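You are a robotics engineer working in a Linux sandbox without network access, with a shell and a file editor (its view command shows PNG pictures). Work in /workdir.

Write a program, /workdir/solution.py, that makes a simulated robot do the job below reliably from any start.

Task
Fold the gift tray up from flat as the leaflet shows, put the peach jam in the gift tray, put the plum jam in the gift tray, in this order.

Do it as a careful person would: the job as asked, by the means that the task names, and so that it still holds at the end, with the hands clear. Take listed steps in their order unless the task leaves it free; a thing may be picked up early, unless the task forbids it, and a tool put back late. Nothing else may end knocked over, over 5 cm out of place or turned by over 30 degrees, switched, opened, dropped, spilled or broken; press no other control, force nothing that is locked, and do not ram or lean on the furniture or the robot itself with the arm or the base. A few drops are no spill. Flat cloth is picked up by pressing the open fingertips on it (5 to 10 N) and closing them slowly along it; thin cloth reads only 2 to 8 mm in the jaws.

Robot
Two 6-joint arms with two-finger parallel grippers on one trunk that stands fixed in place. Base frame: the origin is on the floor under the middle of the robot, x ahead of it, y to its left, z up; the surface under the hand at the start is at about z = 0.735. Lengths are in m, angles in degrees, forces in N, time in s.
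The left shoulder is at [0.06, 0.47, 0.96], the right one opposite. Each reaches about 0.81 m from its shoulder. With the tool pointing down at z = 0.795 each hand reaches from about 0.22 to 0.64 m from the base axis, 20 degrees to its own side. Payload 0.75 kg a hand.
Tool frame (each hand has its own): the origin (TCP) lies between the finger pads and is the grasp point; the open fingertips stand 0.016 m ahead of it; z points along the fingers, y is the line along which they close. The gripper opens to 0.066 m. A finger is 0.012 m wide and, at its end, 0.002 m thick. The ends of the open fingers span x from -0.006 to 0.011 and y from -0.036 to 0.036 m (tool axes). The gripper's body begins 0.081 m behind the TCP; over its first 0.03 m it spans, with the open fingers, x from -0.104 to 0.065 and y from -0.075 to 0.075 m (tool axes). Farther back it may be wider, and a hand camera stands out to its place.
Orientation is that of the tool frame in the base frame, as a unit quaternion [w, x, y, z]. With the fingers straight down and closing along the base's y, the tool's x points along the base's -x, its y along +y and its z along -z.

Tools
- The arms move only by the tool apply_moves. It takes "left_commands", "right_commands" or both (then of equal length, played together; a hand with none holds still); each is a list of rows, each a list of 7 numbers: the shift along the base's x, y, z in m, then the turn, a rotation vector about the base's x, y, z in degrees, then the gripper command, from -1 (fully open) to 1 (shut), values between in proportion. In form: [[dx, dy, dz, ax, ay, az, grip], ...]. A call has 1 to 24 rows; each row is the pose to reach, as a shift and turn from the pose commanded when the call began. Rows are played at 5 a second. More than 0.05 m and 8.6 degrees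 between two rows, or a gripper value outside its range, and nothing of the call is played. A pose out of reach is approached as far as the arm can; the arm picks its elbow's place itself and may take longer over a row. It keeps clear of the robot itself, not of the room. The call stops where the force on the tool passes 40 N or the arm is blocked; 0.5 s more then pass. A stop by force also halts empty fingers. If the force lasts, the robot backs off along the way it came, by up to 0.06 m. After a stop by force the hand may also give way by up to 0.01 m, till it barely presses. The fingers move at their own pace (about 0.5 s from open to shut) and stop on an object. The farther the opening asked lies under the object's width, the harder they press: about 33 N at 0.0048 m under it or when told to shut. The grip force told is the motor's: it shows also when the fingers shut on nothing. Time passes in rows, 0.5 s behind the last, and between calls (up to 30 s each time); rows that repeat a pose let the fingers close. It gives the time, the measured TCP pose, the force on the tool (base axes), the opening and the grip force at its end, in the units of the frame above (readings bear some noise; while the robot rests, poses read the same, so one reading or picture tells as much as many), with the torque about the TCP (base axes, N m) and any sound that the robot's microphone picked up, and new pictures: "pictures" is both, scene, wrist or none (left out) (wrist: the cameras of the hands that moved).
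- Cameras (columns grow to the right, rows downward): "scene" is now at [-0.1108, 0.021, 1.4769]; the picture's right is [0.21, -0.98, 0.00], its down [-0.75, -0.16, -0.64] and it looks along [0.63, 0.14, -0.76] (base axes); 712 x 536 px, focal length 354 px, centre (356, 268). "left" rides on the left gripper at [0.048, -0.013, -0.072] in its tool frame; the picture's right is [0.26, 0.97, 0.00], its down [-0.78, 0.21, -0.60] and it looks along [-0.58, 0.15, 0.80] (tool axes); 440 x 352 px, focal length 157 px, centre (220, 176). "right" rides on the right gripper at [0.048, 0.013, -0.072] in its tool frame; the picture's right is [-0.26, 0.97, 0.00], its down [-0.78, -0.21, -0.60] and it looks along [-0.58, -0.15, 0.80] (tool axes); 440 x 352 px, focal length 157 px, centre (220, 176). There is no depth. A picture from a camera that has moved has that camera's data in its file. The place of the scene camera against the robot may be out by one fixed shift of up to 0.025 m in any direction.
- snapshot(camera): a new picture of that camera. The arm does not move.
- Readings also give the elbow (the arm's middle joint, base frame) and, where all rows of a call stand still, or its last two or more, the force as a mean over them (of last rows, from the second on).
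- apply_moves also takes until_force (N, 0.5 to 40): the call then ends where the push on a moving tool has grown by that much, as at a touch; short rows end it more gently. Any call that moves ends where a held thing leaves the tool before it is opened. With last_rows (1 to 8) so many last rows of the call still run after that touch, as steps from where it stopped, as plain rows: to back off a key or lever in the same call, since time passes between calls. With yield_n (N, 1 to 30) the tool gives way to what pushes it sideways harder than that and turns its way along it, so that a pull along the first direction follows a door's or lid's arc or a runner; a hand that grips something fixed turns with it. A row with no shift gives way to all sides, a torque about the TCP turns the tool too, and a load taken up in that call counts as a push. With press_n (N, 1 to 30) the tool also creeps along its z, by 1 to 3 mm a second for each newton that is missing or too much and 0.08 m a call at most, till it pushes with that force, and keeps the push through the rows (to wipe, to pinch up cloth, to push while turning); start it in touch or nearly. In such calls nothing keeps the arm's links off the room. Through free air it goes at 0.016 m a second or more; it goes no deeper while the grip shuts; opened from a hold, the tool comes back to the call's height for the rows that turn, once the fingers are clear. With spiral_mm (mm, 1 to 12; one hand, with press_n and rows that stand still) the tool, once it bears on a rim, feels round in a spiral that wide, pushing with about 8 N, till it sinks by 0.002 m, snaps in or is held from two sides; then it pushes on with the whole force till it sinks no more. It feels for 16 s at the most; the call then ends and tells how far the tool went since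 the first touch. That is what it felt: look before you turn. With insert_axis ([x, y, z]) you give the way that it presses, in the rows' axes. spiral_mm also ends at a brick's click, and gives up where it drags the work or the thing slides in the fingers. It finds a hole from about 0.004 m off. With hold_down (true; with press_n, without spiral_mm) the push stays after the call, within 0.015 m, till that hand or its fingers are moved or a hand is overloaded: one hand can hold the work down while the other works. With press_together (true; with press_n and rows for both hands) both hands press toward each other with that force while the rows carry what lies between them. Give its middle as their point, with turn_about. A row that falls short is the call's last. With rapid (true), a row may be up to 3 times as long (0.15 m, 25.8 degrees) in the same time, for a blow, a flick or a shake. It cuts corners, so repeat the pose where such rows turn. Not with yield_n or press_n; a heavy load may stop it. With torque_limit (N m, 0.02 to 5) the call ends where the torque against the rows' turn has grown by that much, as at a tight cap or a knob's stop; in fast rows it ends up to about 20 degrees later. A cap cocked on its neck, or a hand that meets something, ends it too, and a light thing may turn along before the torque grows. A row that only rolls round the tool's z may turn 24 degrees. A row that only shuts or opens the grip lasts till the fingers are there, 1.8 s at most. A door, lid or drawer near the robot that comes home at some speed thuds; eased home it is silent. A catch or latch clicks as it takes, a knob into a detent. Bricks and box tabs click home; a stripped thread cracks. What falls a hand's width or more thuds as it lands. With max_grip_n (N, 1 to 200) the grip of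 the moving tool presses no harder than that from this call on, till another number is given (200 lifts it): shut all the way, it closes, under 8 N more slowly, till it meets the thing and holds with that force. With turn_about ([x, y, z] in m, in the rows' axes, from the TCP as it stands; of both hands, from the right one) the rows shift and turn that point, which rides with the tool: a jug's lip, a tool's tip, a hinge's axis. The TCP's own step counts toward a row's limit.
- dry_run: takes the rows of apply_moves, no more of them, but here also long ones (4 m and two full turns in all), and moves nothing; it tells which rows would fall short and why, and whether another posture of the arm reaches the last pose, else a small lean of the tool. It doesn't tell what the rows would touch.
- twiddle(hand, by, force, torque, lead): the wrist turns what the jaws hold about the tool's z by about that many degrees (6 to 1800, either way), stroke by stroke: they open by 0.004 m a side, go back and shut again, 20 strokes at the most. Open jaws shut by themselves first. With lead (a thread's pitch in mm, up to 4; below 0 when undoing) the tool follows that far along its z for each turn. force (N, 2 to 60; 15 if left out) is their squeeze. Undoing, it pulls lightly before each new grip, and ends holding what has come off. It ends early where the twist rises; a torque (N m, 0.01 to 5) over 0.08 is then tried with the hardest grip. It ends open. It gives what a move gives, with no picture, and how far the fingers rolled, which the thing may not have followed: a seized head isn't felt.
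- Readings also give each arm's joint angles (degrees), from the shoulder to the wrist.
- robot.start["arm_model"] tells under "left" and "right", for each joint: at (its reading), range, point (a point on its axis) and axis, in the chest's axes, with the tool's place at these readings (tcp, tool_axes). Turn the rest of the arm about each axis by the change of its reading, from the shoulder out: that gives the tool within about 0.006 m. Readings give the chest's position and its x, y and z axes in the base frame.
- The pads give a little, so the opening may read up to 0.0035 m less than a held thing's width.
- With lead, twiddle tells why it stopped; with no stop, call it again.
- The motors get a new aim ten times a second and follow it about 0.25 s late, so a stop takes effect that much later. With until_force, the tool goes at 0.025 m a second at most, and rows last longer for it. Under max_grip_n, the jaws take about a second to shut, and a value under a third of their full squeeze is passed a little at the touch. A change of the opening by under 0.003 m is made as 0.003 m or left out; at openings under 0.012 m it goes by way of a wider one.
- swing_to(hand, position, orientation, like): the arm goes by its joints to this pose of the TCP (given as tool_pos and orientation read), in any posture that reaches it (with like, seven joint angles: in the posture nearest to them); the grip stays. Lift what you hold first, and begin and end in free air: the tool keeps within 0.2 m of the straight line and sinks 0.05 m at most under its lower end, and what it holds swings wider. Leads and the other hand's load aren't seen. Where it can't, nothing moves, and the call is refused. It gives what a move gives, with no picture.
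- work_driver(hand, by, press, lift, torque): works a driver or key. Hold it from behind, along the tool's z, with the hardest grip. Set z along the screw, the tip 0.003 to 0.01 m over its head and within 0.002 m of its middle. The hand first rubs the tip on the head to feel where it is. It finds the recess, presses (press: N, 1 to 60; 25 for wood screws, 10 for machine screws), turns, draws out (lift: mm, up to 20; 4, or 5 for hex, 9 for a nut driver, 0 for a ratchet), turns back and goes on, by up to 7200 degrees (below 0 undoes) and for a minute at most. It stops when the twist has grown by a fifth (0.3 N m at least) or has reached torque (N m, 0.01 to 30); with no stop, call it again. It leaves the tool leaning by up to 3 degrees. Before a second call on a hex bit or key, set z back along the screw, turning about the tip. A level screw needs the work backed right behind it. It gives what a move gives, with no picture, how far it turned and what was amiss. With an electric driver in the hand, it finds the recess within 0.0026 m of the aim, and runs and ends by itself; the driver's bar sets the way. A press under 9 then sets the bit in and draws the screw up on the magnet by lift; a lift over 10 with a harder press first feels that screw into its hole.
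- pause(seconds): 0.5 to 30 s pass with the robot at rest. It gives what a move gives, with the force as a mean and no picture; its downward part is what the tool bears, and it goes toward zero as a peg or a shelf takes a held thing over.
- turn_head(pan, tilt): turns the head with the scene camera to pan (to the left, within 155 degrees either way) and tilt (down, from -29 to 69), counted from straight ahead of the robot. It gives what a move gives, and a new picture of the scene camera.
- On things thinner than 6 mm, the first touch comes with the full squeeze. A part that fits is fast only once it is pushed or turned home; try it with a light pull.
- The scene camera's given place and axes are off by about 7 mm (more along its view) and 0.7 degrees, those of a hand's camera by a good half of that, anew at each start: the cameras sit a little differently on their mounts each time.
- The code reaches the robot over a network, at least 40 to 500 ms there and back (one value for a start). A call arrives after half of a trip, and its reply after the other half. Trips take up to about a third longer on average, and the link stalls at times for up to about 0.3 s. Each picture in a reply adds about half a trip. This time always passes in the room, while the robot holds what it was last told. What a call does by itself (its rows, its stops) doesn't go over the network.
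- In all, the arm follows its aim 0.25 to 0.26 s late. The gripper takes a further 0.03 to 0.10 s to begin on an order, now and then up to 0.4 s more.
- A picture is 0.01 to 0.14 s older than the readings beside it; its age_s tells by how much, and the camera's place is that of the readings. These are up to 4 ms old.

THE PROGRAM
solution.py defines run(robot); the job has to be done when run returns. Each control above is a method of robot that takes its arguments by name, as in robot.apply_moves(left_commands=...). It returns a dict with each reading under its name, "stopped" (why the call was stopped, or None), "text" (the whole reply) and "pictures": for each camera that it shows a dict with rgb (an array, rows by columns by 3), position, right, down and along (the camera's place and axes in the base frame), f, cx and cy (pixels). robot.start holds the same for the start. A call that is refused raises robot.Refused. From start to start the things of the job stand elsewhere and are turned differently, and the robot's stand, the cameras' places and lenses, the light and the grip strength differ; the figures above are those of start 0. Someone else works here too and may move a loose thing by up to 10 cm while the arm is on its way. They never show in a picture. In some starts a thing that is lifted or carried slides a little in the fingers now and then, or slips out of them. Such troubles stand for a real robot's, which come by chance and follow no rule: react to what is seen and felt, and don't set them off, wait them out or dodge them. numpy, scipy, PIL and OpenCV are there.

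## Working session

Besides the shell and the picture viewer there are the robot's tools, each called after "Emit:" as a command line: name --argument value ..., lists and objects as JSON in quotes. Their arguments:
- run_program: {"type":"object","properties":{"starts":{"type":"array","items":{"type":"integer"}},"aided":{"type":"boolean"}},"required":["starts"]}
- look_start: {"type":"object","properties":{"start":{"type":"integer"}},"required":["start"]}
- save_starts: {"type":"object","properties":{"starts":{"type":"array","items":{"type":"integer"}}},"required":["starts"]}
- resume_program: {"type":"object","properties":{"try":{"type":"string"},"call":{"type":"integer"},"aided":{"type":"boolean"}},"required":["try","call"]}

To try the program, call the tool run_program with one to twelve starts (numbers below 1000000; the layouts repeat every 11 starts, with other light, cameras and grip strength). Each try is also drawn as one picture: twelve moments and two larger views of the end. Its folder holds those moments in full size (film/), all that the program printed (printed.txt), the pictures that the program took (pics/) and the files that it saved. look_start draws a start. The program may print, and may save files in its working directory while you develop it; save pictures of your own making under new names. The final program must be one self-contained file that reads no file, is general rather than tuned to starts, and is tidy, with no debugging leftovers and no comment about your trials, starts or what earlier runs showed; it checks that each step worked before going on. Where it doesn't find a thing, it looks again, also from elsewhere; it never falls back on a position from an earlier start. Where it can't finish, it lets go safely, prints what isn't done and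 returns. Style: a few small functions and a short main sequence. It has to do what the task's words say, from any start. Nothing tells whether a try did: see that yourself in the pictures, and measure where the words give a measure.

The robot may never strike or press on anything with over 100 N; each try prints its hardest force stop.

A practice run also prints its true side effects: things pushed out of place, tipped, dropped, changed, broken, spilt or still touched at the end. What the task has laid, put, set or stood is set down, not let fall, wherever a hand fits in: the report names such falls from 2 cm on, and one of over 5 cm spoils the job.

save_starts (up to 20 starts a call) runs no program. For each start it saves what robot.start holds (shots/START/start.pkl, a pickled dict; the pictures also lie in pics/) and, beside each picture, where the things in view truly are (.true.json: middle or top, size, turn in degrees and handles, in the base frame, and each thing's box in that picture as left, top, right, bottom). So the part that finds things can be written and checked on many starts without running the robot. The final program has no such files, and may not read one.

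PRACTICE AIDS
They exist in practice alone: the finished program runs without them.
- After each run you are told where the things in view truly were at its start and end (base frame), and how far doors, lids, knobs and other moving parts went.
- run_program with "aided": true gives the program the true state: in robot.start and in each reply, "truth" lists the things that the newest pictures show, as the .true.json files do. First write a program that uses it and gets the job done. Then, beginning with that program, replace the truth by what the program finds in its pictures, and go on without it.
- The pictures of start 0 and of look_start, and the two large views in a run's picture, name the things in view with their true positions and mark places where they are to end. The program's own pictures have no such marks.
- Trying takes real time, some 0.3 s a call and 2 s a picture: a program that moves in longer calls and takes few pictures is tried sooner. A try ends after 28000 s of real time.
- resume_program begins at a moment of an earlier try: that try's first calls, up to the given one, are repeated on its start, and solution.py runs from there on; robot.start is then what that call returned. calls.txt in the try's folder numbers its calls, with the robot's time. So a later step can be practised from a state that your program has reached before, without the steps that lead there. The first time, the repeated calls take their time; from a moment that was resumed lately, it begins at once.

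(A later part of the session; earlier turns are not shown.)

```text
truly, at the start (base frame, m): gift tray middle [0.482, -0.06, 0.736], turned -79.0 degrees; peach jam middle [0.546, 0.294, 0.782], turned 128.0 degrees; gift tray inside top [0.486, -0.059, 0.738], turned -79.0 degrees; plum jam middle [0.451, 0.239, 0.782], turned 108.0 degrees; gift tray front wall middle [0.401, -0.076, 0.736], turned to -0.0 degrees (shut 90.0, open 0.0); gift tray right front ear middle [0.424, -0.188, 0.736], turned to -0.0 degrees (shut 90.0, open 0.0); gift tray left front ear middle [0.38, 0.037, 0.736], turned to -0.0 degrees (shut 90.0, open 0.0); gift tray right outer wall middle [0.505, -0.178, 0.736], turned to 0.0 degrees (shut 90.0, open 0.0); gift tray left outer wall middle [0.459, 0.058, 0.736], turned to 0.0 degrees (shut 90.0, open 0.0); gift tray right wall top middle [0.511, -0.207, 0.736], turned to -0.0 degrees (shut 90.0, open 0.0); small jam board middle [0.499, 0.266, 0.741], turned 120.0 degrees; gift tray left wall top middle [0.453, 0.087, 0.736], turned to -0.0 degrees (shut 90.0, open 0.0); gift tray right inner wall middle [0.517, -0.236, 0.736], turned to -0.0 degrees (shut 90.0, open 0.0); gift tray back wall middle [0.564, -0.044, 0.736], turned to -0.0 degrees (shut 90.0, open 0.0); gift tray left inner wall middle [0.448, 0.116, 0.736], turned to -0.0 degrees (shut 90.0, open 0.0); gift tray right back ear middle [0.584, -0.157, 0.736], turned to -0.0 degrees (shut 90.0, open 0.0)
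truly, at the end (base frame, m): gift tray middle [0.35, -0.047, 0.736], turned -90.0 degrees; peach jam middle [0.349, -0.082, 0.773], turned 85.0 degrees; gift tray inside top [0.354, -0.047, 0.738], turned -90.0 degrees; plum jam middle [0.348, -0.006, 0.773], turned 80.0 degrees; small jam board middle [0.499, 0.266, 0.741], turned 120.0 degrees; gift tray right wall top middle [0.349, -0.137, 0.789], turned to 89.8 degrees (shut 90.0, open 0.0); gift tray right outer wall middle [0.349, -0.14, 0.763], turned to 89.5 degrees (shut 90.0, open 0.0); gift tray right inner wall middle [0.349, -0.133, 0.763], turned to 89.4 degrees (shut 90.0, open 0.0); gift tray right front ear middle [0.318, -0.136, 0.762], turned to 89.5 degrees (shut 90.0, open 0.0); gift tray left wall top middle [0.35, 0.044, 0.79], turned to 87.9 degrees (shut 90.0, open 0.0); gift tray left outer wall middle [0.35, 0.047, 0.763], turned to 89.5 degrees (shut 90.0, open 0.0); gift tray left inner wall middle [0.35, 0.04, 0.764], turned to 91.3 degrees (shut 90.0, open 0.0); gift tray back wall middle [0.407, -0.047, 0.763], turned to 89.4 degrees (shut 90.0, open 0.0); gift tray front wall middle [0.293, -0.046, 0.763], turned to 90.2 degrees (shut 90.0, open 0.0)
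truly, parts that move: gift tray front wall turns from 90 (shut) to 0 (open) degrees: -0 at the start, -0.1 to 157.5 on the way, 90.2 at the end; gift tray right front ear turns from 90 (shut) to 0 (open) degrees: -0 at the start, -67.7 to 133.5 on the way, 89.5 at the end; gift tray left front ear turns from 90 (shut) to 0 (open) degrees: -0 at the start, -67.7 to 138.4 on the way, 89.5 at the end; gift tray right outer wall turns from 90 (shut) to 0 (open) degrees: 0 at the start, 0 to 90.5 on the way, 89.5 at the end; gift tray left outer wall turns from 90 (shut) to 0 (open) degrees: 0 at the start, 0 to 90.5 on the way, 89.5 at the end; gift tray right wall top turns from 90 (shut) to 0 (open) degrees: -0 at the start, -0.1 to 99.2 on the way, 89.8 at the end; gift tray left wall top turns from 90 (shut) to 0 (open) degrees: -0 at the start, -0.1 to 99.1 on the way, 87.9 at the end; gift tray right inner wall turns from 90 (shut) to 0 (open) degrees: -0 at the start, -0 to 102.7 on the way, 89.4 at the end
Beginning anew: stopped in row 4 (left hand): the force on the tool passed its limit at 40 N (the readings are from after the stop); the commanded pose is now the measured one
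All done.

start 305166: the program ran to its end; ended at 680 s after 291 calls; force stops 0; side effects: none; picture: runs/106_start305166/film.png
truly, at the start (base frame, m): gift tray middle [0.496, -0.041, 0.736], turned -59.0 degrees; peach jam middle [0.385, 0.29, 0.782], turned -121.0 degrees; gift tray inside top [0.5, -0.039, 0.738], turned -59.0 degrees; plum jam middle [0.47, 0.22, 0.782], turned -141.0 degrees; small jam board middle [0.428, 0.255, 0.741], turned -129.0 degrees; gift tray left inner wall middle [0.404, 0.113, 0.736], turned to -0.0 degrees (shut 90.0, open 0.0); gift tray left wall top middle [0.419, 0.087, 0.736], turned to -0.0 degrees (shut 90.0, open 0.0); gift tray left outer wall middle [0.435, 0.062, 0.736], turned to 0.0 degrees (shut 90.0, open 0.0); gift tray left back ear middle [0.508, 0.099, 0.736], turned to 0.0 degrees (shut 90.0, open 0.0); gift tray left front ear middle [0.367, 0.015, 0.736], turned to -0.0 degrees (shut 90.0, open 0.0); gift tray back wall middle [0.568, 0.002, 0.736], turned to -0.0 degrees (shut 90.0, open 0.0); gift tray front wall middle [0.425, -0.084, 0.736], turned to -0.0 degrees (shut 90.0, open 0.0)
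truly, at the end (base frame, m): gift tray middle [0.342, -0.044, 0.736], turned -90.0 degrees; peach jam middle [0.346, -0.085, 0.773], turned -155.0 degrees; gift tray inside top [0.346, -0.044, 0.738], turned -90.0 degrees; plum jam middle [0.342, -0.004, 0.773], turned -168.0 degrees; small jam board middle [0.428, 0.255, 0.741], turned -129.0 degrees; gift tray right wall top middle [0.342, -0.134, 0.79], turned to 85.7 degrees (shut 90.0, open 0.0); gift tray right outer wall middle [0.342, -0.138, 0.763], turned to 89.5 degrees (shut 90.0, open 0.0); gift tray right inner wall middle [0.342, -0.13, 0.764], turned to 93.5 degrees (shut 90.0, open 0.0); gift tray right front ear middle [0.31, -0.134, 0.762], turned to 89.5 degrees (shut 90.0, open 0.0); gift tray left wall top middle [0.343, 0.046, 0.789], turned to 89.4 degrees (shut 90.0, open 0.0); gift tray left outer wall middle [0.343, 0.049, 0.763], turned to 89.5 degrees (shut 90.0, open 0.0); gift tray left inner wall middle [0.343, 0.042, 0.763], turned to 89.9 degrees (shut 90.0, open 0.0); gift tray back wall middle [0.399, -0.044, 0.763], turned to 89.4 degrees (shut 90.0, open 0.0); gift tray front wall middle [0.286, -0.044, 0.763], turned to 90.1 degrees (shut 90.0, open 0.0)
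truly, parts that move: gift tray left inner wall turns from 90 (shut) to 0 (open) degrees: -0 at the start, -0 to 100.9 on the way, 89.9 at the end; gift tray left wall top turns from 90 (shut) to 0 (open) degrees: -0 at the start, -0 to 99.3 on the way, 89.4 at the end; gift tray left outer wall turns from 90 (shut) to 0 (open) degrees: 0 at the start, 0 to 90.5 on the way, 89.5 at the end; gift tray left back ear turns from 90 (shut) to 0 (open) degrees: 0 at the start, -75.6 to 147 on the way, 89.5 at the end; gift tray left front ear turns from 90 (shut) to 0 (open) degrees: -0 at the start, -68.4 to 136.7 on the way, 89.5 at the end; gift tray back wall turns from 90 (shut) to 0 (open) degrees: -0 at the start, -0 to 160 on the way, 89.4 at the end; gift tray front wall turns from 90 (shut) to 0 (open) degrees: -0 at the start, -0 to 157.7 on the way, 90.1 at the end; gift tray right front ear turns from 90 (shut) to 0 (open) degrees: -0 at the start, -68.4 to 139.2 on the way, 89.5 at the end
All done.

start 128617: the program ran to its end; ended at 586 s after 288 calls; force stops 0; side effects: none; picture: runs/106_start128617/film.png
truly, at the start (base frame, m): gift tray middle [0.441, -0.145, 0.736], turned 56.0 degrees; peach jam middle [0.42, 0.238, 0.782], turned -74.0 degrees; gift tray inside top [0.438, -0.143, 0.738], turned 56.0 degrees; plum jam middle [0.529, 0.253, 0.782], turned -94.0 degrees; gift tray left back ear middle [0.309, -0.194, 0.736], turned to 0.0 degrees (shut 90.0, open 0.0); gift tray back wall middle [0.373, -0.098, 0.736], turned to -0.0 degrees (shut 90.0, open 0.0); gift tray left outer wall middle [0.374, -0.244, 0.736], turned to 0.0 degrees (shut 90.0, open 0.0); gift tray left wall top middle [0.357, -0.269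, 0.736], turned to -0.0 degrees (shut 90.0, open 0.0); gift tray left inner wall middle [0.341, -0.293, 0.736], turned to -0.0 degrees (shut 90.0, open 0.0); gift tray left front ear middle [0.445, -0.286, 0.736], turned to -0.0 degrees (shut 90.0, open 0.0); gift tray right back ear middle [0.438, -0.004, 0.736], turned to -0.0 degrees (shut 90.0, open 0.0); gift tray front wall middle [0.51, -0.192, 0.736], turned to -0.0 degrees (shut 90.0, open 0.0); gift tray right outer wall middle [0.509, -0.046, 0.736], turned to 0.0 degrees (shut 90.0, open 0.0); gift tray right wall top middle [0.526, -0.021, 0.736], turned to -0.0 degrees (shut 90.0, open 0.0); gift tray right front ear middle [0.573, -0.096, 0.736], turned to -0.0 degrees (shut 90.0, open 0.0); gift tray right inner wall middle [0.542, 0.003, 0.736], turned to -0.0 degrees (shut 90.0, open 0.0)
truly, at the end (base frame, m): gift tray middle [0.344, -0.043, 0.736], turned -89.0 degrees; peach jam middle [0.347, -0.08, 0.773], turned -104.0 degrees; gift tray inside top [0.348, -0.043, 0.738], turned -89.0 degrees; plum jam middle [0.342, 0.0, 0.773], turned -128.0 degrees; small jam board middle [0.475, 0.245, 0.741], turned -82.0 degrees; gift tray right wall top middle [0.345, -0.134, 0.79], turned to 88.7 degrees (shut 90.0, open 0.0); gift tray right outer wall middle [0.345, -0.137, 0.763], turned to 89.5 degrees (shut 90.0, open 0.0); gift tray right inner wall middle [0.345, -0.13, 0.764], turned to 90.6 degrees (shut 90.0, open 0.0); gift tray right front ear middle [0.313, -0.134, 0.761], turned to 89.5 degrees (shut 90.0, open 0.0); gift tray left wall top middle [0.343, 0.047, 0.789], turned to 89.4 degrees (shut 90.0, open 0.0); gift tray left outer wall middle [0.343, 0.05, 0.763], turned to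 89.5 degrees (shut 90.0, open 0.0); gift tray left inner wall middle [0.343, 0.043, 0.763], turned to 89.8 degrees (shut 90.0, open 0.0); gift tray back wall middle [0.401, -0.043, 0.763], turned to 89.4 degrees (shut 90.0, open 0.0)
truly, parts that move: gift tray left back ear turns from 90 (shut) to 0 (open) degrees: 0 at the start, -74.9 to 145.5 on the way, 89.5 at the end; gift tray back wall turns from 90 (shut) to 0 (open) degrees: -0 at the start, -0 to 159.8 on the way, 89.4 at the end; gift tray left outer wall turns from 90 (shut) to 0 (open) degrees: 0 at the start, 0 to 90.5 on the way, 89.5 at the end; gift tray left wall top turns from 90 (shut) to 0 (open) degrees: -0 at the start, -0.1 to 98.4 on the way, 89.4 at the end; gift tray left inner wall turns from 90 (shut) to 0 (open) degrees: -0 at the start, -0 to 100.8 on the way, 89.8 at the end; gift tray left front ear turns from 90 (shut) to 0 (open) degrees: -0 at the start, -72.2 to 138.6 on the way, 89.5 at the end; gift tray right back ear turns from 90 (shut) to 0 (open) degrees: -0 at the start, -74.9 to 147 on the way, 89.5 at the end; gift tray front wall turns from 90 (shut) to 0 (open) degrees: -0 at the start, -0 to 158.9 on the way, 90.4 at the end
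All done.

start 116254: the program ran to its end; ended at 561 s after 282 calls; force stops 0; side effects: none; picture: runs/106_start116254/film.png
truly, at the start (base frame, m): gift tray middle [0.468, -0.049, 0.736], turned 126.0 degrees; peach jam middle [0.601, 0.229, 0.782], turned 91.0 degrees; gift tray inside top [0.465, -0.052, 0.738], turned 126.0 degrees; plum jam middle [0.492, 0.242, 0.782], turned 71.0 degrees; small jam board middle [0.546, 0.236, 0.741], turned 83.0 degrees; gift tray back wall middle [0.401, -0.099, 0.736], turned to -0.0 degrees (shut 90.0, open 0.0); gift tray right back ear middle [0.334, -0.006, 0.736], turned to -0.0 degrees (shut 90.0, open 0.0); gift tray right front ear middle [0.466, 0.091, 0.736], turned to -0.0 degrees (shut 90.0, open 0.0); gift tray left back ear middle [0.47, -0.19, 0.736], turned to 0.0 degrees (shut 90.0, open 0.0); gift tray right outer wall middle [0.397, 0.047, 0.736], turned to 0.0 degrees (shut 90.0, open 0.0); gift tray right inner wall middle [0.362, 0.095, 0.736], turned to -0.0 degrees (shut 90.0, open 0.0); gift tray right wall top middle [0.379, 0.071, 0.736], turned to -0.0 degrees (shut 90.0, open 0.0); gift tray left outer wall middle [0.539, -0.146, 0.736], turned to 0.0 degrees (shut 90.0, open 0.0); gift tray left wall top middle [0.557, -0.17, 0.736], turned to -0.0 degrees (shut 90.0, open 0.0); gift tray front wall middle [0.535, 0.0, 0.736], turned to -0.0 degrees (shut 90.0, open 0.0); gift tray left inner wall middle [0.574, -0.194, 0.736], turned to -0.0 degrees (shut 90.0, open 0.0)
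truly, at the end (base frame, m): gift tray middle [0.346, -0.053, 0.736], turned 89.0 degrees; peach jam middle [0.348, -0.093, 0.773], turned 51.0 degrees; gift tray inside top [0.342, -0.053, 0.738], turned 89.0 degrees; plum jam middle [0.345, -0.013, 0.773], turned 39.0 degrees; gift tray left wall top middle [0.345, -0.143, 0.789], turned to 89.1 degrees (shut 90.0, open 0.0); small jam board middle [0.546, 0.236, 0.741], turned 83.0 degrees; gift tray left outer wall middle [0.345, -0.147, 0.763], turned to 89.5 degrees (shut 90.0, open 0.0); gift tray left inner wall middle [0.345, -0.139, 0.763], turned to 90.1 degrees (shut 90.0, open 0.0); gift tray left back ear middle [0.314, -0.143, 0.762], turned to 89.5 degrees (shut 90.0, open 0.0); gift tray right wall top middle [0.347, 0.037, 0.79], turned to 88.2 degrees (shut 90.0, open 0.0); gift tray right outer wall middle [0.347, 0.041, 0.763], turned to 89.5 degrees (shut 90.0, open 0.0); gift tray front wall middle [0.403, -0.054, 0.763], turned to 89.4 degrees (shut 90.0, open 0.0); gift tray right inner wall middle [0.347, 0.033, 0.764], turned to 91.0 degrees (shut 90.0, open 0.0); gift tray back wall middle [0.29, -0.052, 0.763], turned to 90.1 degrees (shut 90.0, open 0.0)
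truly, parts that move: gift tray back wall turns from 90 (shut) to 0 (open) degrees: -0 at the start, -0 to 153.1 on the way, 90.1 at the end; gift tray right back ear turns from 90 (shut) to 0 (open) degrees: -0 at the start, -52.9 to 140 on the way, 89.5 at the end; gift tray right front ear turns from 90 (shut) to 0 (open) degrees: -0 at the start, -72 to 145.6 on the way, 89.5 at the end; gift tray left back ear turns from 90 (shut) to 0 (open) degrees: 0 at the start, -52.9 to 136.2 on the way, 89.5 at the end; gift tray right outer wall turns from 90 (shut) to 0 (open) degrees: 0 at the start, 0 to 90.5 on the way, 89.5 at the end; gift tray right inner wall turns from 90 (shut) to 0 (open) degrees: -0 at the start, -0 to 110.1 on the way, 91 at the end; gift tray right wall top turns from 90 (shut) to 0 (open) degrees: -0 at the start, -0 to 98.9 on the way, 88.2 at the end; gift tray left outer wall turns from 90 (shut) to 0 (open) degrees: 0 at the start, 0 to 90.5 on the way, 89.5 at the end
All done.

start 388802: the program ran to its end; ended at 663 s after 327 calls; force stops 2, the hardest at 40 N; side effects: none; picture: runs/106_start388802/film.png
truly, at the start (base frame, m): gift tray middle [0.42, -0.04, 0.736], turned 162.0 degrees; peach jam middle [0.447, 0.326, 0.782], turned -121.0 degrees; gift tray inside top [0.419, -0.044, 0.738], turned 162.0 degrees; plum jam middle [0.532, 0.256, 0.782], turned -141.0 degrees; gift tray right outer wall middle [0.306, -0.003, 0.736], turned to 0.0 degrees (shut 90.0, open 0.0); gift tray right back ear middle [0.286, -0.082, 0.736], turned to -0.0 degrees (shut 90.0, open 0.0); gift tray back wall middle [0.394, -0.119, 0.736], turned to -0.0 degrees (shut 90.0, open 0.0); gift tray right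 wall top middle [0.278, 0.007, 0.736], turned to -0.0 degrees (shut 90.0, open 0.0); gift tray right inner wall middle [0.25, 0.016, 0.736], turned to -0.0 degrees (shut 90.0, open 0.0); gift tray right front ear middle [0.337, 0.073, 0.736], turned to -0.0 degrees (shut 90.0, open 0.0); gift tray front wall middle [0.447, 0.039, 0.736], turned to -0.0 degrees (shut 90.0, open 0.0); gift tray left back ear middle [0.503, -0.154, 0.736], turned to 0.0 degrees (shut 90.0, open 0.0); gift tray left outer wall middle [0.534, -0.078, 0.736], turned to 0.0 degrees (shut 90.0, open 0.0); small jam board middle [0.49, 0.291, 0.741], turned -129.0 degrees; gift tray left front ear middle [0.555, 0.001, 0.736], turned to -0.0 degrees (shut 90.0, open 0.0); gift tray left wall top middle [0.562, -0.088, 0.736], turned to -0.0 degrees (shut 90.0, open 0.0)
truly, at the end (base frame, m): gift tray middle [0.348, -0.045, 0.736], turned 91.0 degrees; peach jam middle [0.347, -0.08, 0.773], turned -164.0 degrees; gift tray inside top [0.344, -0.045, 0.738], turned 91.0 degrees; plum jam middle [0.345, -0.006, 0.773], turned -176.0 degrees; small jam board middle [0.49, 0.291, 0.741], turned -129.0 degrees; gift tray left wall top middle [0.349, -0.136, 0.79], turned to 84.4 degrees (shut 90.0, open 0.0); gift tray left outer wall middle [0.349, -0.139, 0.763], turned to 89.5 degrees (shut 90.0, open 0.0); gift tray left inner wall middle [0.349, -0.132, 0.764], turned to 94.8 degrees (shut 90.0, open 0.0); gift tray left back ear middle [0.318, -0.136, 0.761], turned to 89.5 degrees (shut 90.0, open 0.0); gift tray right wall top middle [0.346, 0.045, 0.79], turned to 88.4 degrees (shut 90.0, open 0.0); gift tray right outer wall middle [0.346, 0.048, 0.763], turned to 89.5 degrees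 (shut 90.0, open 0.0); gift tray front wall middle [0.404, -0.044, 0.763], turned to 89.4 degrees (shut 90.0, open 0.0); gift tray right inner wall middle [0.346, 0.041, 0.764], turned to 90.8 degrees (shut 90.0, open 0.0); gift tray back wall middle [0.291, -0.046, 0.763], turned to 90.3 degrees (shut 90.0, open 0.0)
truly, parts that move: gift tray right outer wall turns from 90 (shut) to 0 (open) degrees: 0 at the start, 0 to 90.5 on the way, 89.5 at the end; gift tray right back ear turns from 90 (shut) to 0 (open) degrees: -0 at the start, -60.2 to 139.3 on the way, 89.5 at the end; gift tray back wall turns from 90 (shut) to 0 (open) degrees: -0 at the start, -0 to 155.3 on the way, 90.3 at the end; gift tray right wall top turns from 90 (shut) to 0 (open) degrees: -0 at the start, -0.1 to 99.3 on the way, 88.4 at the end; gift tray right inner wall turns from 90 (shut) to 0 (open) degrees: -0 at the start, -0 to 108.1 on the way, 90.8 at the end; gift tray right front ear turns from 90 (shut) to 0 (open) degrees: -0 at the start, -74.2 to 146.2 on the way, 89.5 at the end; gift tray front wall turns from 90 (shut) to 0 (open) degrees: -0 at the start, -0 to 159.6 on the way, 89.4 at the end; gift tray left back ear turns from 90 (shut) to 0 (open) degrees: 0 at the start, -60.2 to 136.1 on the way, 89.5 at the end
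Beginning anew: stopped in row 4 (left hand): the force on the tool passed its limit at 40 N (the readings are from after the stop); the commanded pose is now the measured one
Beginning anew: stopped in row 8 (left hand): the force on the tool passed its limit at 40 N (the readings are from after the stop); the commanded pose is now the measured one
All done.

start 799939: the program ran to its end; ended at 590 s after 316 calls; force stops 0; side effects: none; picture: runs/106_start799939/film.png
truly, at the start (base frame, m): gift tray middle [0.451, -0.083, 0.736], turned 97.0 degrees; peach jam middle [0.389, 0.352, 0.782], turned -138.0 degrees; gift tray inside top [0.447, -0.084, 0.738], turned 97.0 degrees; plum jam middle [0.451, 0.261, 0.782], turned -158.0 degrees; small jam board middle [0.42, 0.306, 0.741], turned -146.0 degrees; gift tray right inner wall middle [0.428, 0.095, 0.736], turned to -0.0 degrees (shut 90.0, open 0.0); gift tray right wall top middle [0.432, 0.066, 0.736], turned to -0.0 degrees (shut 90.0, open 0.0); gift tray right outer wall middle [0.436, 0.036, 0.736], turned to 0.0 degrees (shut 90.0, open 0.0); gift tray right back ear middle [0.355, 0.02, 0.736], turned to -0.0 degrees (shut 90.0, open 0.0); gift tray back wall middle [0.369, -0.094, 0.736], turned to -0.0 degrees (shut 90.0, open 0.0); gift tray right front ear middle [0.517, 0.041, 0.736], turned to -0.0 degrees (shut 90.0, open 0.0); gift tray left back ear middle [0.385, -0.207, 0.736], turned to 0.0 degrees (shut 90.0, open 0.0); gift tray left outer wall middle [0.467, -0.202, 0.736], turned to 0.0 degrees (shut 90.0, open 0.0); gift tray left wall top middle [0.47, -0.232, 0.736], turned to -0.0 degrees (shut 90.0, open 0.0); gift tray front wall middle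 [0.534, -0.072, 0.736], turned to -0.0 degrees (shut 90.0, open 0.0); gift tray left inner wall middle [0.474, -0.261, 0.736], turned to -0.0 degrees (shut 90.0, open 0.0)
truly, at the end (base frame, m): gift tray middle [0.351, -0.045, 0.736], turned 92.0 degrees; peach jam middle [0.349, -0.078, 0.773], turned 179.0 degrees; gift tray inside top [0.347, -0.045, 0.738], turned 92.0 degrees; plum jam middle [0.346, -0.006, 0.773], turned 171.0 degrees; small jam board middle [0.42, 0.307, 0.741], turned -146.0 degrees; gift tray left wall top middle [0.354, -0.135, 0.79], turned to 86.0 degrees (shut 90.0, open 0.0); gift tray left outer wall middle [0.354, -0.138, 0.763], turned to 89.5 degrees (shut 90.0, open 0.0); gift tray left inner wall middle [0.354, -0.131, 0.764], turned to 93.2 degrees (shut 90.0, open 0.0); gift tray left back ear middle [0.322, -0.136, 0.762], turned to 89.5 degrees (shut 90.0, open 0.0); gift tray right wall top middle [0.348, 0.045, 0.79], turned to 88.3 degrees (shut 90.0, open 0.0); gift tray right outer wall middle [0.348, 0.049, 0.763], turned to 89.5 degrees (shut 90.0, open 0.0); gift tray front wall middle [0.408, -0.043, 0.763], turned to 89.4 degrees (shut 90.0, open 0.0); gift tray right inner wall middle [0.348, 0.041, 0.764], turned to 90.9 degrees (shut 90.0, open 0.0); gift tray back wall middle [0.294, -0.047, 0.763], turned to 90.0 degrees (shut 90.0, open 0.0)
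truly, parts that move: gift tray right inner wall turns from 90 (shut) to 0 (open) degrees: -0 at the start, -0 to 109.8 on the way, 90.9 at the end; gift tray right wall top turns from 90 (shut) to 0 (open) degrees: -0 at the start, -0.1 to 99.3 on the way, 88.3 at the end; gift tray right outer wall turns from 90 (shut) to 0 (open) degrees: 0 at the start, 0 to 90.5 on the way, 89.5 at the end; gift tray right back ear turns from 90 (shut) to 0 (open) degrees: -0 at the start, -74 to 137.4 on the way, 89.5 at the end; gift tray back wall turns from 90 (shut) to 0 (open) degrees: -0 at the start, -0 to 159.5 on the way, 90 at the end; gift tray right front ear turns from 90 (shut) to 0 (open) degrees: -0 at the start, -70.8 to 146.1 on the way, 89.5 at the end; gift tray left back ear turns from 90 (shut) to 0 (open) degrees: 0 at the start, -74 to 138.4 on the way, 89.5 at the end; gift tray left outer wall turns from 90 (shut) to 0 (open) degrees: 0 at the start, 0 to 90.5 on the way, 89.5 at the end
All done.

start 502214: the program ran to its end; ended at 561 s after 287 calls; force stops 0; side effects: none; picture: runs/106_start502214/film.png
truly, at the start (base frame, m): gift tray middle [0.451, -0.143, 0.736], turned -86.0 degrees; peach jam middle [0.42, 0.232, 0.782], turned -79.0 degrees; gift tray inside top [0.455, -0.143, 0.738], turned -86.0 degrees; plum jam middle [0.529, 0.239, 0.782], turned -99.0 degrees; gift tray front wall middle [0.368, -0.148, 0.736], turned to -0.0 degrees (shut 90.0, open 0.0); gift tray right front ear middle [0.377, -0.263, 0.736], turned to -0.0 degrees (shut 90.0, open 0.0); gift tray left front ear middle [0.363, -0.034, 0.736], turned to -0.0 degrees (shut 90.0, open 0.0); gift tray right outer wall middle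 [0.459, -0.263, 0.736], turned to 0.0 degrees (shut 90.0, open 0.0); gift tray left outer wall middle [0.444, -0.023, 0.736], turned to 0.0 degrees (shut 90.0, open 0.0); gift tray right wall top middle [0.46, -0.293, 0.736], turned to -0.0 degrees (shut 90.0, open 0.0); gift tray left wall top middle [0.442, 0.006, 0.736], turned to -0.0 degrees (shut 90.0, open 0.0); gift tray back wall middle [0.534, -0.138, 0.736], turned to -0.0 degrees (shut 90.0, open 0.0); gift tray right inner wall middle [0.462, -0.322, 0.736], turned to -0.0 degrees (shut 90.0, open 0.0); gift tray left inner wall middle [0.44, 0.036, 0.736], turned to -0.0 degrees (shut 90.0, open 0.0); gift tray right back ear middle [0.54, -0.253, 0.736], turned to -0.0 degrees (shut 90.0, open 0.0); gift tray left back ear middle [0.526, -0.024, 0.736], turned to 0.0 degrees (shut 90.0, open 0.0)
truly, at the end (base frame, m): gift tray middle [0.347, -0.051, 0.736], turned -91.0 degrees; peach jam middle [0.345, -0.087, 0.773], turned -108.0 degrees; gift tray inside top [0.351, -0.051, 0.738], turned -91.0 degrees; plum jam middle [0.345, -0.01, 0.773], turned -132.0 degrees; small jam board middle [0.474, 0.235, 0.741], turned -87.0 degrees; gift tray right wall top middle [0.345, -0.141, 0.789], turned to 89.6 degrees (shut 90.0, open 0.0); gift tray right outer wall middle [0.345, -0.144, 0.763], turned to 89.5 degrees (shut 90.0, open 0.0); gift tray right inner wall middle [0.345, -0.137, 0.763], turned to 89.6 degrees (shut 90.0, open 0.0); gift tray right front ear middle [0.313, -0.14, 0.762], turned to 89.5 degrees (shut 90.0, open 0.0); gift tray left wall top middle [0.349, 0.039, 0.79], turned to 85.1 degrees (shut 90.0, open 0.0); gift tray left outer wall middle [0.349, 0.043, 0.763],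 turned to 89.5 degrees (shut 90.0, open 0.0); gift tray back wall middle [0.404, -0.052, 0.763], turned to 89.4 degrees (shut 90.0, open 0.0); gift tray left inner wall middle [0.349, 0.036, 0.764], turned to 94.1 degrees (shut 90.0, open 0.0); gift tray front wall middle [0.29, -0.049, 0.763], turned to 90.2 degrees (shut 90.0, open 0.0)
truly, parts that move: gift tray front wall turns from 90 (shut) to 0 (open) degrees: -0 at the start, -0 to 158.2 on the way, 90.2 at the end; gift tray right front ear turns from 90 (shut) to 0 (open) degrees: -0 at the start, -69.7 to 138.2 on the way, 89.5 at the end; gift tray left front ear turns from 90 (shut) to 0 (open) degrees: -0 at the start, -69.7 to 134.8 on the way, 89.5 at the end; gift tray right outer wall turns from 90 (shut) to 0 (open) degrees: 0 at the start, 0 to 90.4 on the way, 89.5 at the end; gift tray left outer wall turns from 90 (shut) to 0 (open) degrees: 0 at the start, -0.1 to 90.5 on the way, 89.5 at the end; gift tray right wall top turns from 90 (shut) to 0 (open) degrees: -0 at the start, -0 to 99.2 on the way, 89.6 at the end; gift tray left wall top turns from 90 (shut) to 0 (open) degrees: -0 at the start, -0 to 99 on the way, 85.1 at the end; gift tray back wall turns from 90 (shut) to 0 (open) degrees: -0 at the start, -0 to 150.1 on the way, 89.4 at the end
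All done.

start 386649: the program ran to its end; ended at 568 s after 284 calls; force stops 1, the hardest at 40 N; side effects: none; picture: runs/106_start386649/film.png
truly, at the start (base frame, m): gift tray middle [0.462, -0.069, 0.736], turned -54.0 degrees; peach jam middle [0.392, 0.224, 0.782], turned -37.0 degrees; gift tray inside top [0.465, -0.067, 0.738], turned -54.0 degrees; plum jam middle [0.469, 0.303, 0.782], turned -57.0 degrees; gift tray front wall middle [0.395, -0.118, 0.736], turned to -0.0 degrees (shut 90.0, open 0.0); gift tray left front ear middle [0.328, -0.024, 0.736], turned to -0.0 degrees (shut 90.0, open 0.0); gift tray left outer wall middle [0.391, 0.028, 0.736], turned to 0.0 degrees (shut 90.0, open 0.0); gift tray left wall top middle [0.374, 0.052, 0.736], turned to -0.0 degrees (shut 90.0, open 0.0); small jam board middle [0.431, 0.263, 0.741], turned -45.0 degrees; gift tray right front ear middle [0.463, -0.21, 0.736], turned to -0.0 degrees (shut 90.0, open 0.0); gift tray left inner wall middle [0.357, 0.076, 0.736], turned to -0.0 degrees (shut 90.0, open 0.0); gift tray right outer wall middle [0.532, -0.166, 0.736], turned to 0.0 degrees (shut 90.0, open 0.0); gift tray back wall middle [0.529, -0.02, 0.736], turned to -0.0 degrees (shut 90.0, open 0.0); gift tray left back ear middle [0.461, 0.072, 0.736], turned to 0.0 degrees (shut 90.0, open 0.0); gift tray right wall top middle [0.55, -0.19, 0.736], turned to -0.0 degrees (shut 90.0, open 0.0); gift tray right inner wall middle [0.567, -0.214, 0.736], turned to -0.0 degrees (shut 90.0, open 0.0)
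truly, at the end (base frame, m): gift tray middle [0.343, -0.053, 0.736], turned -90.0 degrees; peach jam middle [0.346, -0.092, 0.773], turned -63.0 degrees; gift tray inside top [0.347, -0.053, 0.738], turned -90.0 degrees; plum jam middle [0.341, -0.014, 0.773], turned -92.0 degrees; small jam board middle [0.431, 0.263, 0.741], turned -44.0 degrees; gift tray right wall top middle [0.344, -0.143, 0.79], turned to 83.4 degrees (shut 90.0, open 0.0); gift tray right outer wall middle [0.344, -0.147, 0.763], turned to 89.5 degrees (shut 90.0, open 0.0); gift tray right inner wall middle [0.344, -0.139, 0.764], turned to 95.8 degrees (shut 90.0, open 0.0); gift tray right front ear middle [0.312, -0.143, 0.761], turned to 89.5 degrees (shut 90.0, open 0.0); gift tray left wall top middle [0.343, 0.037, 0.789], turned to 89.1 degrees (shut 90.0, open 0.0); gift tray back wall middle [0.4, -0.053, 0.763], turned to 89.4 degrees (shut 90.0, open 0.0); gift tray left outer wall middle [0.343, 0.041, 0.763], turned to 89.5 degrees (shut 90.0, open 0.0); gift tray front wall middle [0.287, -0.053, 0.763], turned to 90.5 degrees (shut 90.0, open 0.0); gift tray left inner wall middle [0.343, 0.033, 0.763], turned to 90.1 degrees (shut 90.0, open 0.0)
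truly, parts that move: gift tray front wall turns from 90 (shut) to 0 (open) degrees: -0 at the start, -0 to 157.3 on the way, 90.5 at the end; gift tray left front ear turns from 90 (shut) to 0 (open) degrees: -0 at the start, -66.9 to 136.6 on the way, 89.5 at the end; gift tray left outer wall turns from 90 (shut) to 0 (open) degrees: 0 at the start, 0 to 90.5 on the way, 89.5 at the end; gift tray left wall top turns from 90 (shut) to 0 (open) degrees: -0 at the start, -0.1 to 99 on the way, 89.1 at the end; gift tray right front ear turns from 90 (shut) to 0 (open) degrees: -0 at the start, -66.9 to 136.8 on the way, 89.5 at the end; gift tray left inner wall turns from 90 (shut) to 0 (open) degrees: -0 at the start, -0 to 108.4 on the way, 90.1 at the end; gift tray right outer wall turns from 90 (shut) to 0 (open) degrees: 0 at the start, 0 to 90.5 on the way, 89.5 at the end; gift tray back wall turns from 90 (shut) to 0 (open) degrees: -0 at the start, -0 to 152.4 on the way, 89.4 at the end
Beginning anew: stopped in row 7 (right hand): the force on the tool passed its limit at 40 N (the readings are from after the stop); the commanded pose is now the measured one
All done.
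```

View /workdir/runs/106_start388802/film.png

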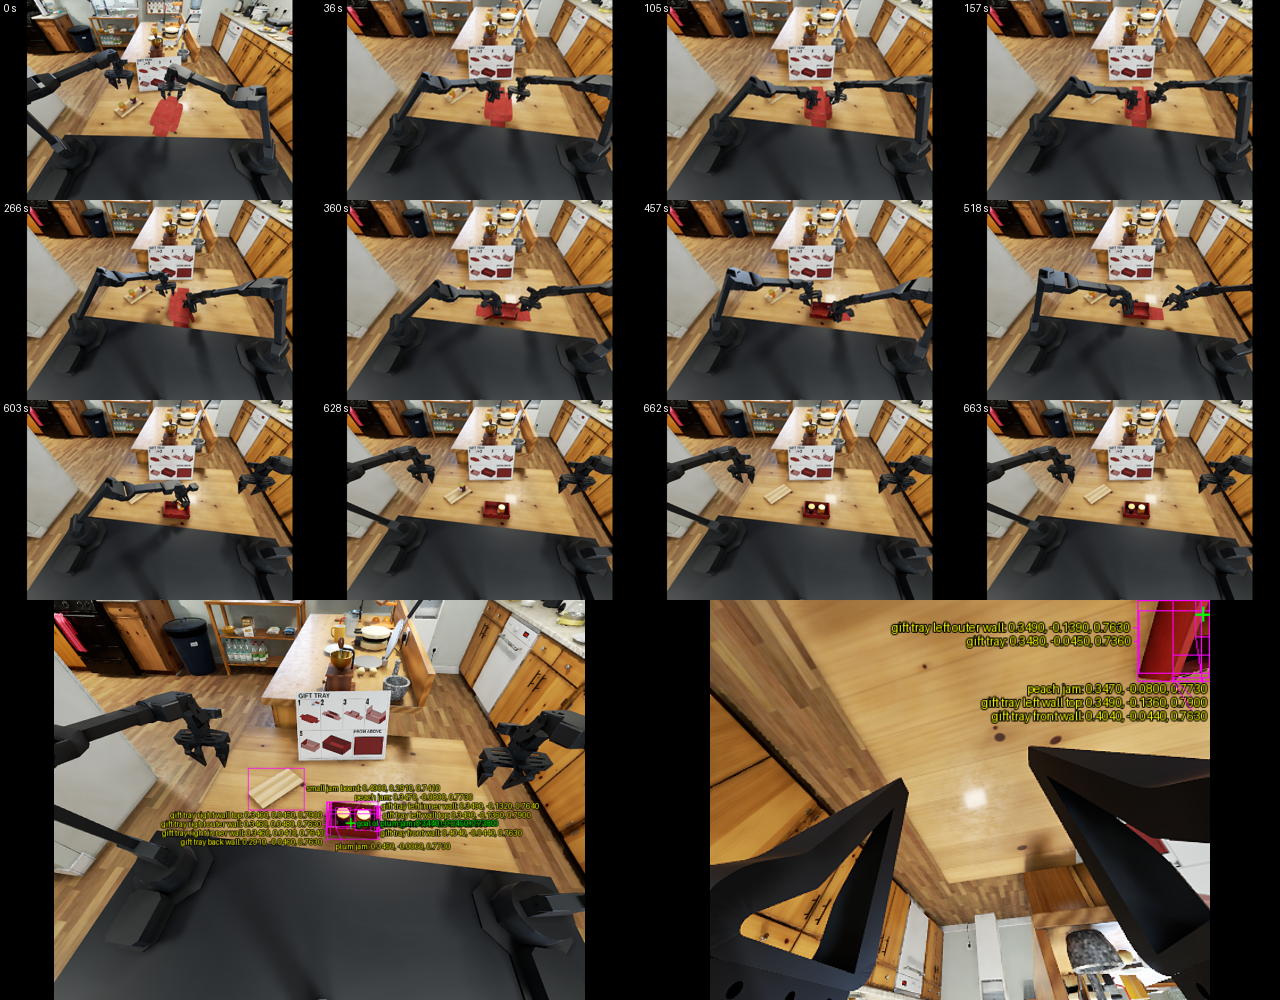

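```bash
cd /workdir; ls runs/106_start388802 runs/106_start388802/film; for s in 388802 434316 386649; do echo == $s; grep -n -i -B3 -A1 "stop" runs/106_start$s/calls.txt | cut -c1-220 | head -30; done; head -5 runs/106_start388802/calls.txt | cut -c1-250
```

```text
runs/106_start388802:
calls.txt
film
film.png
pics
printed.txt
solution.py

runs/106_start388802/film:
00_0s.png
01_36s.png
02_105s.png
03_157s.png
04_266s.png
05_360s.png
06_457s.png
07_518s.png
08_603s.png
09_628s.png
10_662s.png
11_663s.png
== 388802
== 434316
== 386649
1 1.5 s swing_to
2 3.5 s swing_to
3 4.7 s turn_head
4 5.1 s snapshot
5 9.6 s apply_moves
```

Emit:
run_program --starts '[558877,602900,286332,379327,367778,730163,124856,941233,848152,965270,135519]' --aided false

```text
start 558877: the program ran to its end; ended at 564 s after 297 calls; force stops 0; side effects: none; picture: runs/107_start558877/film.png
truly, at the start (base frame, m): gift tray middle [0.42, -0.012, 0.736], turned -66.0 degrees; peach jam middle [0.559, 0.241, 0.782], turned 71.0 degrees; gift tray inside top [0.423, -0.01, 0.738], turned -66.0 degrees; plum jam middle [0.461, 0.292, 0.782], turned 51.0 degrees; gift tray front wall middle [0.344, -0.047, 0.736], turned to -0.0 degrees (shut 90.0, open 0.0); gift tray left inner wall middle [0.345, 0.151, 0.736], turned to -0.0 degrees (shut 90.0, open 0.0); gift tray left wall top middle [0.358, 0.124, 0.736], turned to -0.0 degrees (shut 90.0, open 0.0); gift tray left front ear middle [0.298, 0.058, 0.736], turned to -0.0 degrees (shut 90.0, open 0.0); gift tray left outer wall middle [0.37, 0.097, 0.736], turned to 0.0 degrees (shut 90.0, open 0.0); gift tray right front ear middle [0.393, -0.15, 0.736], turned to -0.0 degrees (shut 90.0, open 0.0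); gift tray left back ear middle [0.447, 0.126, 0.736], turned to 0.0 degrees (shut 90.0, open 0.0); small jam board middle [0.51, 0.267, 0.741], turned 63.0 degrees; gift tray right outer wall middle [0.469, -0.121, 0.736], turned to 0.0 degrees (shut 90.0, open 0.0); gift tray back wall middle [0.495, 0.022, 0.736], turned to -0.0 degrees (shut 90.0, open 0.0); gift tray right wall top middle [0.482, -0.148, 0.736], turned to -0.0 degrees (shut 90.0, open 0.0); gift tray right inner wall middle [0.494, -0.175, 0.736], turned to -0.0 degrees (shut 90.0, open 0.0)
truly, at the end (base frame, m): gift tray middle [0.349, -0.045, 0.736], turned -90.0 degrees; peach jam middle [0.348, -0.084, 0.773], turned 33.0 degrees; gift tray inside top [0.353, -0.045, 0.738], turned -90.0 degrees; plum jam middle [0.347, -0.003, 0.773], turned 17.0 degrees; small jam board middle [0.51, 0.267, 0.741], turned 63.0 degrees; gift tray right wall top middle [0.35, -0.136, 0.79], turned to 88.0 degrees (shut 90.0, open 0.0); gift tray right outer wall middle [0.35, -0.139, 0.763], turned to 89.5 degrees (shut 90.0, open 0.0); gift tray right inner wall middle [0.35, -0.132, 0.764], turned to 91.2 degrees (shut 90.0, open 0.0); gift tray right front ear middle [0.318, -0.136, 0.762], turned to 89.5 degrees (shut 90.0, open 0.0); gift tray left wall top middle [0.349, 0.045, 0.79], turned to 88.3 degrees (shut 90.0, open 0.0); gift tray back wall middle [0.406, -0.045, 0.763], turned to 89.4 degrees (shut 90.0, open 0.0); gift tray left outer wall middle [0.349, 0.048, 0.763], turned to 89.5 degrees (shut 90.0, open 0.0); gift tray front wall middle [0.293, -0.046, 0.763], turned to 90.0 degrees (shut 90.0, open 0.0); gift tray left inner wall middle [0.349, 0.041, 0.764], turned to 90.9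 degrees (shut 90.0, open 0.0)
truly, parts that move: gift tray front wall turns from 90 (shut) to 0 (open) degrees: -0 at the start, -0 to 159 on the way, 90 at the end; gift tray left inner wall turns from 90 (shut) to 0 (open) degrees: -0 at the start, -0 to 108.2 on the way, 90.9 at the end; gift tray left wall top turns from 90 (shut) to 0 (open) degrees: -0 at the start, -0 to 99.4 on the way, 88.3 at the end; gift tray left front ear turns from 90 (shut) to 0 (open) degrees: -0 at the start, -72.3 to 138.5 on the way, 89.5 at the end; gift tray left outer wall turns from 90 (shut) to 0 (open) degrees: 0 at the start, 0 to 90.5 on the way, 89.5 at the end; gift tray right front ear turns from 90 (shut) to 0 (open) degrees: -0 at the start, -72.3 to 135.1 on the way, 89.5 at the end; gift tray left back ear turns from 90 (shut) to 0 (open) degrees: 0 at the start, -71 to 146.3 on the way, 89.5 at the end; gift tray right outer wall turns from 90 (shut) to 0 (open) degrees: 0 at the start, 0 to 90.4 on the way, 89.5 at the end
All done.

start 602900: the program ran to its end; ended at 596 s after 284 calls; force stops 0; side effects: none; picture: runs/107_start602900/film.png
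truly, at the start (base frame, m): gift tray middle [0.464, -0.081, 0.736], turned -64.0 degrees; peach jam middle [0.624, 0.245, 0.782], turned 102.0 degrees; gift tray inside top [0.468, -0.08, 0.738], turned -64.0 degrees; plum jam middle [0.515, 0.237, 0.782], turned 82.0 degrees; gift tray front wall middle [0.389, -0.118, 0.736], turned to -0.0 degrees (shut 90.0, open 0.0); gift tray left front ear middle [0.341, -0.014, 0.736], turned to -0.0 degrees (shut 90.0, open 0.0); gift tray right front ear middle [0.44, -0.22, 0.736], turned to -0.0 degrees (shut 90.0, open 0.0); gift tray left outer wall middle [0.412, 0.027, 0.736], turned to 0.0 degrees (shut 90.0, open 0.0); gift tray left wall top middle [0.399, 0.053, 0.736], turned to -0.0 degrees (shut 90.0, open 0.0); gift tray right outer wall middle [0.516, -0.189, 0.736], turned to 0.0 degrees (shut 90.0, open 0.0); gift tray left inner wall middle [0.386, 0.08, 0.736], turned to -0.0 degrees (shut 90.0, open 0.0); gift tray back wall middle [0.539, -0.045, 0.736], turned to -0.0 degrees (shut 90.0, open 0.0); gift tray right wall top middle [0.529, -0.216, 0.736], turned to -0.0 degrees (shut 90.0, open 0.0); gift tray left back ear middle [0.488, 0.057, 0.736], turned to 0.0 degrees (shut 90.0, open 0.0); gift tray right inner wall middle [0.542, -0.243, 0.736], turned to -0.0 degrees (shut 90.0, open 0.0); gift tray right back ear middle [0.588, -0.149, 0.736], turned to -0.0 degrees (shut 90.0, open 0.0)
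truly, at the end (base frame, m): gift tray middle [0.349, -0.051, 0.736], turned -91.0 degrees; peach jam middle [0.347, -0.085, 0.773], turned 61.0 degrees; gift tray inside top [0.353, -0.051, 0.738], turned -91.0 degrees; plum jam middle [0.35, -0.009, 0.773], turned 50.0 degrees; gift tray right wall top middle [0.347, -0.141, 0.79], turned to 84.8 degrees (shut 90.0, open 0.0); gift tray right outer wall middle [0.347, -0.144, 0.763], turned to 89.5 degrees (shut 90.0, open 0.0); gift tray right inner wall middle [0.347, -0.137, 0.764], turned to 94.4 degrees (shut 90.0, open 0.0); gift tray right front ear middle [0.316, -0.14, 0.762], turned to 89.5 degrees (shut 90.0, open 0.0); small jam board middle [0.569, 0.241, 0.741], turned 94.0 degrees; gift tray left wall top middle [0.351, 0.04, 0.79], turned to 87.4 degrees (shut 90.0, open 0.0); gift tray left outer wall middle [0.351, 0.043, 0.763], turned to 89.5 degrees (shut 90.0, open 0.0); gift tray back wall middle [0.406, -0.052, 0.763], turned to 89.4 degrees (shut 90.0, open 0.0); gift tray left inner wall middle [0.351, 0.036, 0.764], turned to 91.8 degrees (shut 90.0, open 0.0); gift tray front wall middle [0.293, -0.049, 0.763], turned to 89.8 degrees (shut 90.0, open 0.0)
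truly, parts that move: gift tray front wall turns from 90 (shut) to 0 (open) degrees: -0 at the start, -0 to 151 on the way, 89.8 at the end; gift tray left front ear turns from 90 (shut) to 0 (open) degrees: -0 at the start, -45.1 to 140.6 on the way, 89.5 at the end; gift tray right front ear turns from 90 (shut) to 0 (open) degrees: -0 at the start, -45.1 to 135.2 on the way, 89.5 at the end; gift tray left outer wall turns from 90 (shut) to 0 (open) degrees: 0 at the start, 0 to 90.5 on the way, 89.5 at the end; gift tray left wall top turns from 90 (shut) to 0 (open) degrees: -0 at the start, -0.1 to 99.4 on the way, 87.4 at the end; gift tray right outer wall turns from 90 (shut) to 0 (open) degrees: 0 at the start, 0 to 90.5 on the way, 89.5 at the end; gift tray left inner wall turns from 90 (shut) to 0 (open) degrees: -0 at the start, -0 to 108.9 on the way, 91.8 at the end; gift tray back wall turns from 90 (shut) to 0 (open) degrees: -0 at the start, -0 to 158.3 on the way, 89.4 at the end
All done.

start 286332: the program ran to its end; ended at 489 s after 262 calls; force stops 0; side effects: none; picture: runs/107_start286332/film.png
truly, at the start (base frame, m): gift tray middle [0.418, -0.121, 0.736], turned 35.0 degrees; peach jam middle [0.396, 0.23, 0.782], turned -37.0 degrees; gift tray inside top [0.416, -0.118, 0.738], turned 35.0 degrees; plum jam middle [0.475, 0.308, 0.782], turned -57.0 degrees; small jam board middle [0.436, 0.269, 0.741], turned -45.0 degrees; gift tray left back ear middle [0.278, -0.12, 0.736], turned to 0.0 degrees (shut 90.0, open 0.0); gift tray back wall middle [0.37, -0.053, 0.736], turned to -0.0 degrees (shut 90.0, open 0.0); gift tray left outer wall middle [0.32, -0.19, 0.736], turned to 0.0 degrees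 (shut 90.0, open 0.0); gift tray left wall top middle [0.296, -0.207, 0.736], turned to -0.0 degrees (shut 90.0, open 0.0); gift tray left inner wall middle [0.272, -0.224, 0.736], turned to -0.0 degrees (shut 90.0, open 0.0); gift tray left front ear middle [0.372, -0.254, 0.736], turned to -0.0 degrees (shut 90.0, open 0.0); gift tray front wall middle [0.466, -0.189, 0.736], turned to -0.0 degrees (shut 90.0, open 0.0); gift tray right back ear middle [0.465, 0.012, 0.736], turned to -0.0 degrees (shut 90.0, open 0.0); gift tray right outer wall middle [0.516, -0.051, 0.736], turned to 0.0 degrees (shut 90.0, open 0.0); gift tray right wall top middle [0.541, -0.034, 0.736], turned to -0.0 degrees (shut 90.0, open 0.0); gift tray right front ear middle [0.559, -0.121, 0.736], turned to -0.0 degrees (shut 90.0, open 0.0)
truly, at the end (base frame, m): gift tray middle [0.345, -0.049, 0.736], turned -89.0 degrees; peach jam middle [0.344, -0.084, 0.773], turned -65.0 degrees; gift tray inside top [0.349, -0.049, 0.738], turned -89.0 degrees; plum jam middle [0.342, -0.007, 0.773], turned -95.0 degrees; small jam board middle [0.436, 0.269, 0.741], turned -45.0 degrees; gift tray right wall top middle [0.346, -0.14, 0.79], turned to 87.6 degrees (shut 90.0, open 0.0); gift tray right outer wall middle [0.346, -0.143, 0.763], turned to 89.5 degrees (shut 90.0, open 0.0); gift tray right inner wall middle [0.346, -0.136, 0.764], turned to 91.6 degrees (shut 90.0, open 0.0); gift tray right front ear middle [0.314, -0.14, 0.762], turned to 89.5 degrees (shut 90.0, open 0.0); gift tray left wall top middle [0.344, 0.041, 0.79], turned to 82.7 degrees (shut 90.0, open 0.0); gift tray left outer wall middle [0.343, 0.044, 0.763], turned to 89.5 degrees (shut 90.0, open 0.0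); gift tray back wall middle [0.401, -0.049, 0.763], turned to 89.4 degrees (shut 90.0, open 0.0); gift tray left inner wall middle [0.344, 0.037, 0.764], turned to 96.5 degrees (shut 90.0, open 0.0); gift tray front wall middle [0.288, -0.05, 0.763], turned to 90.1 degrees (shut 90.0, open 0.0)
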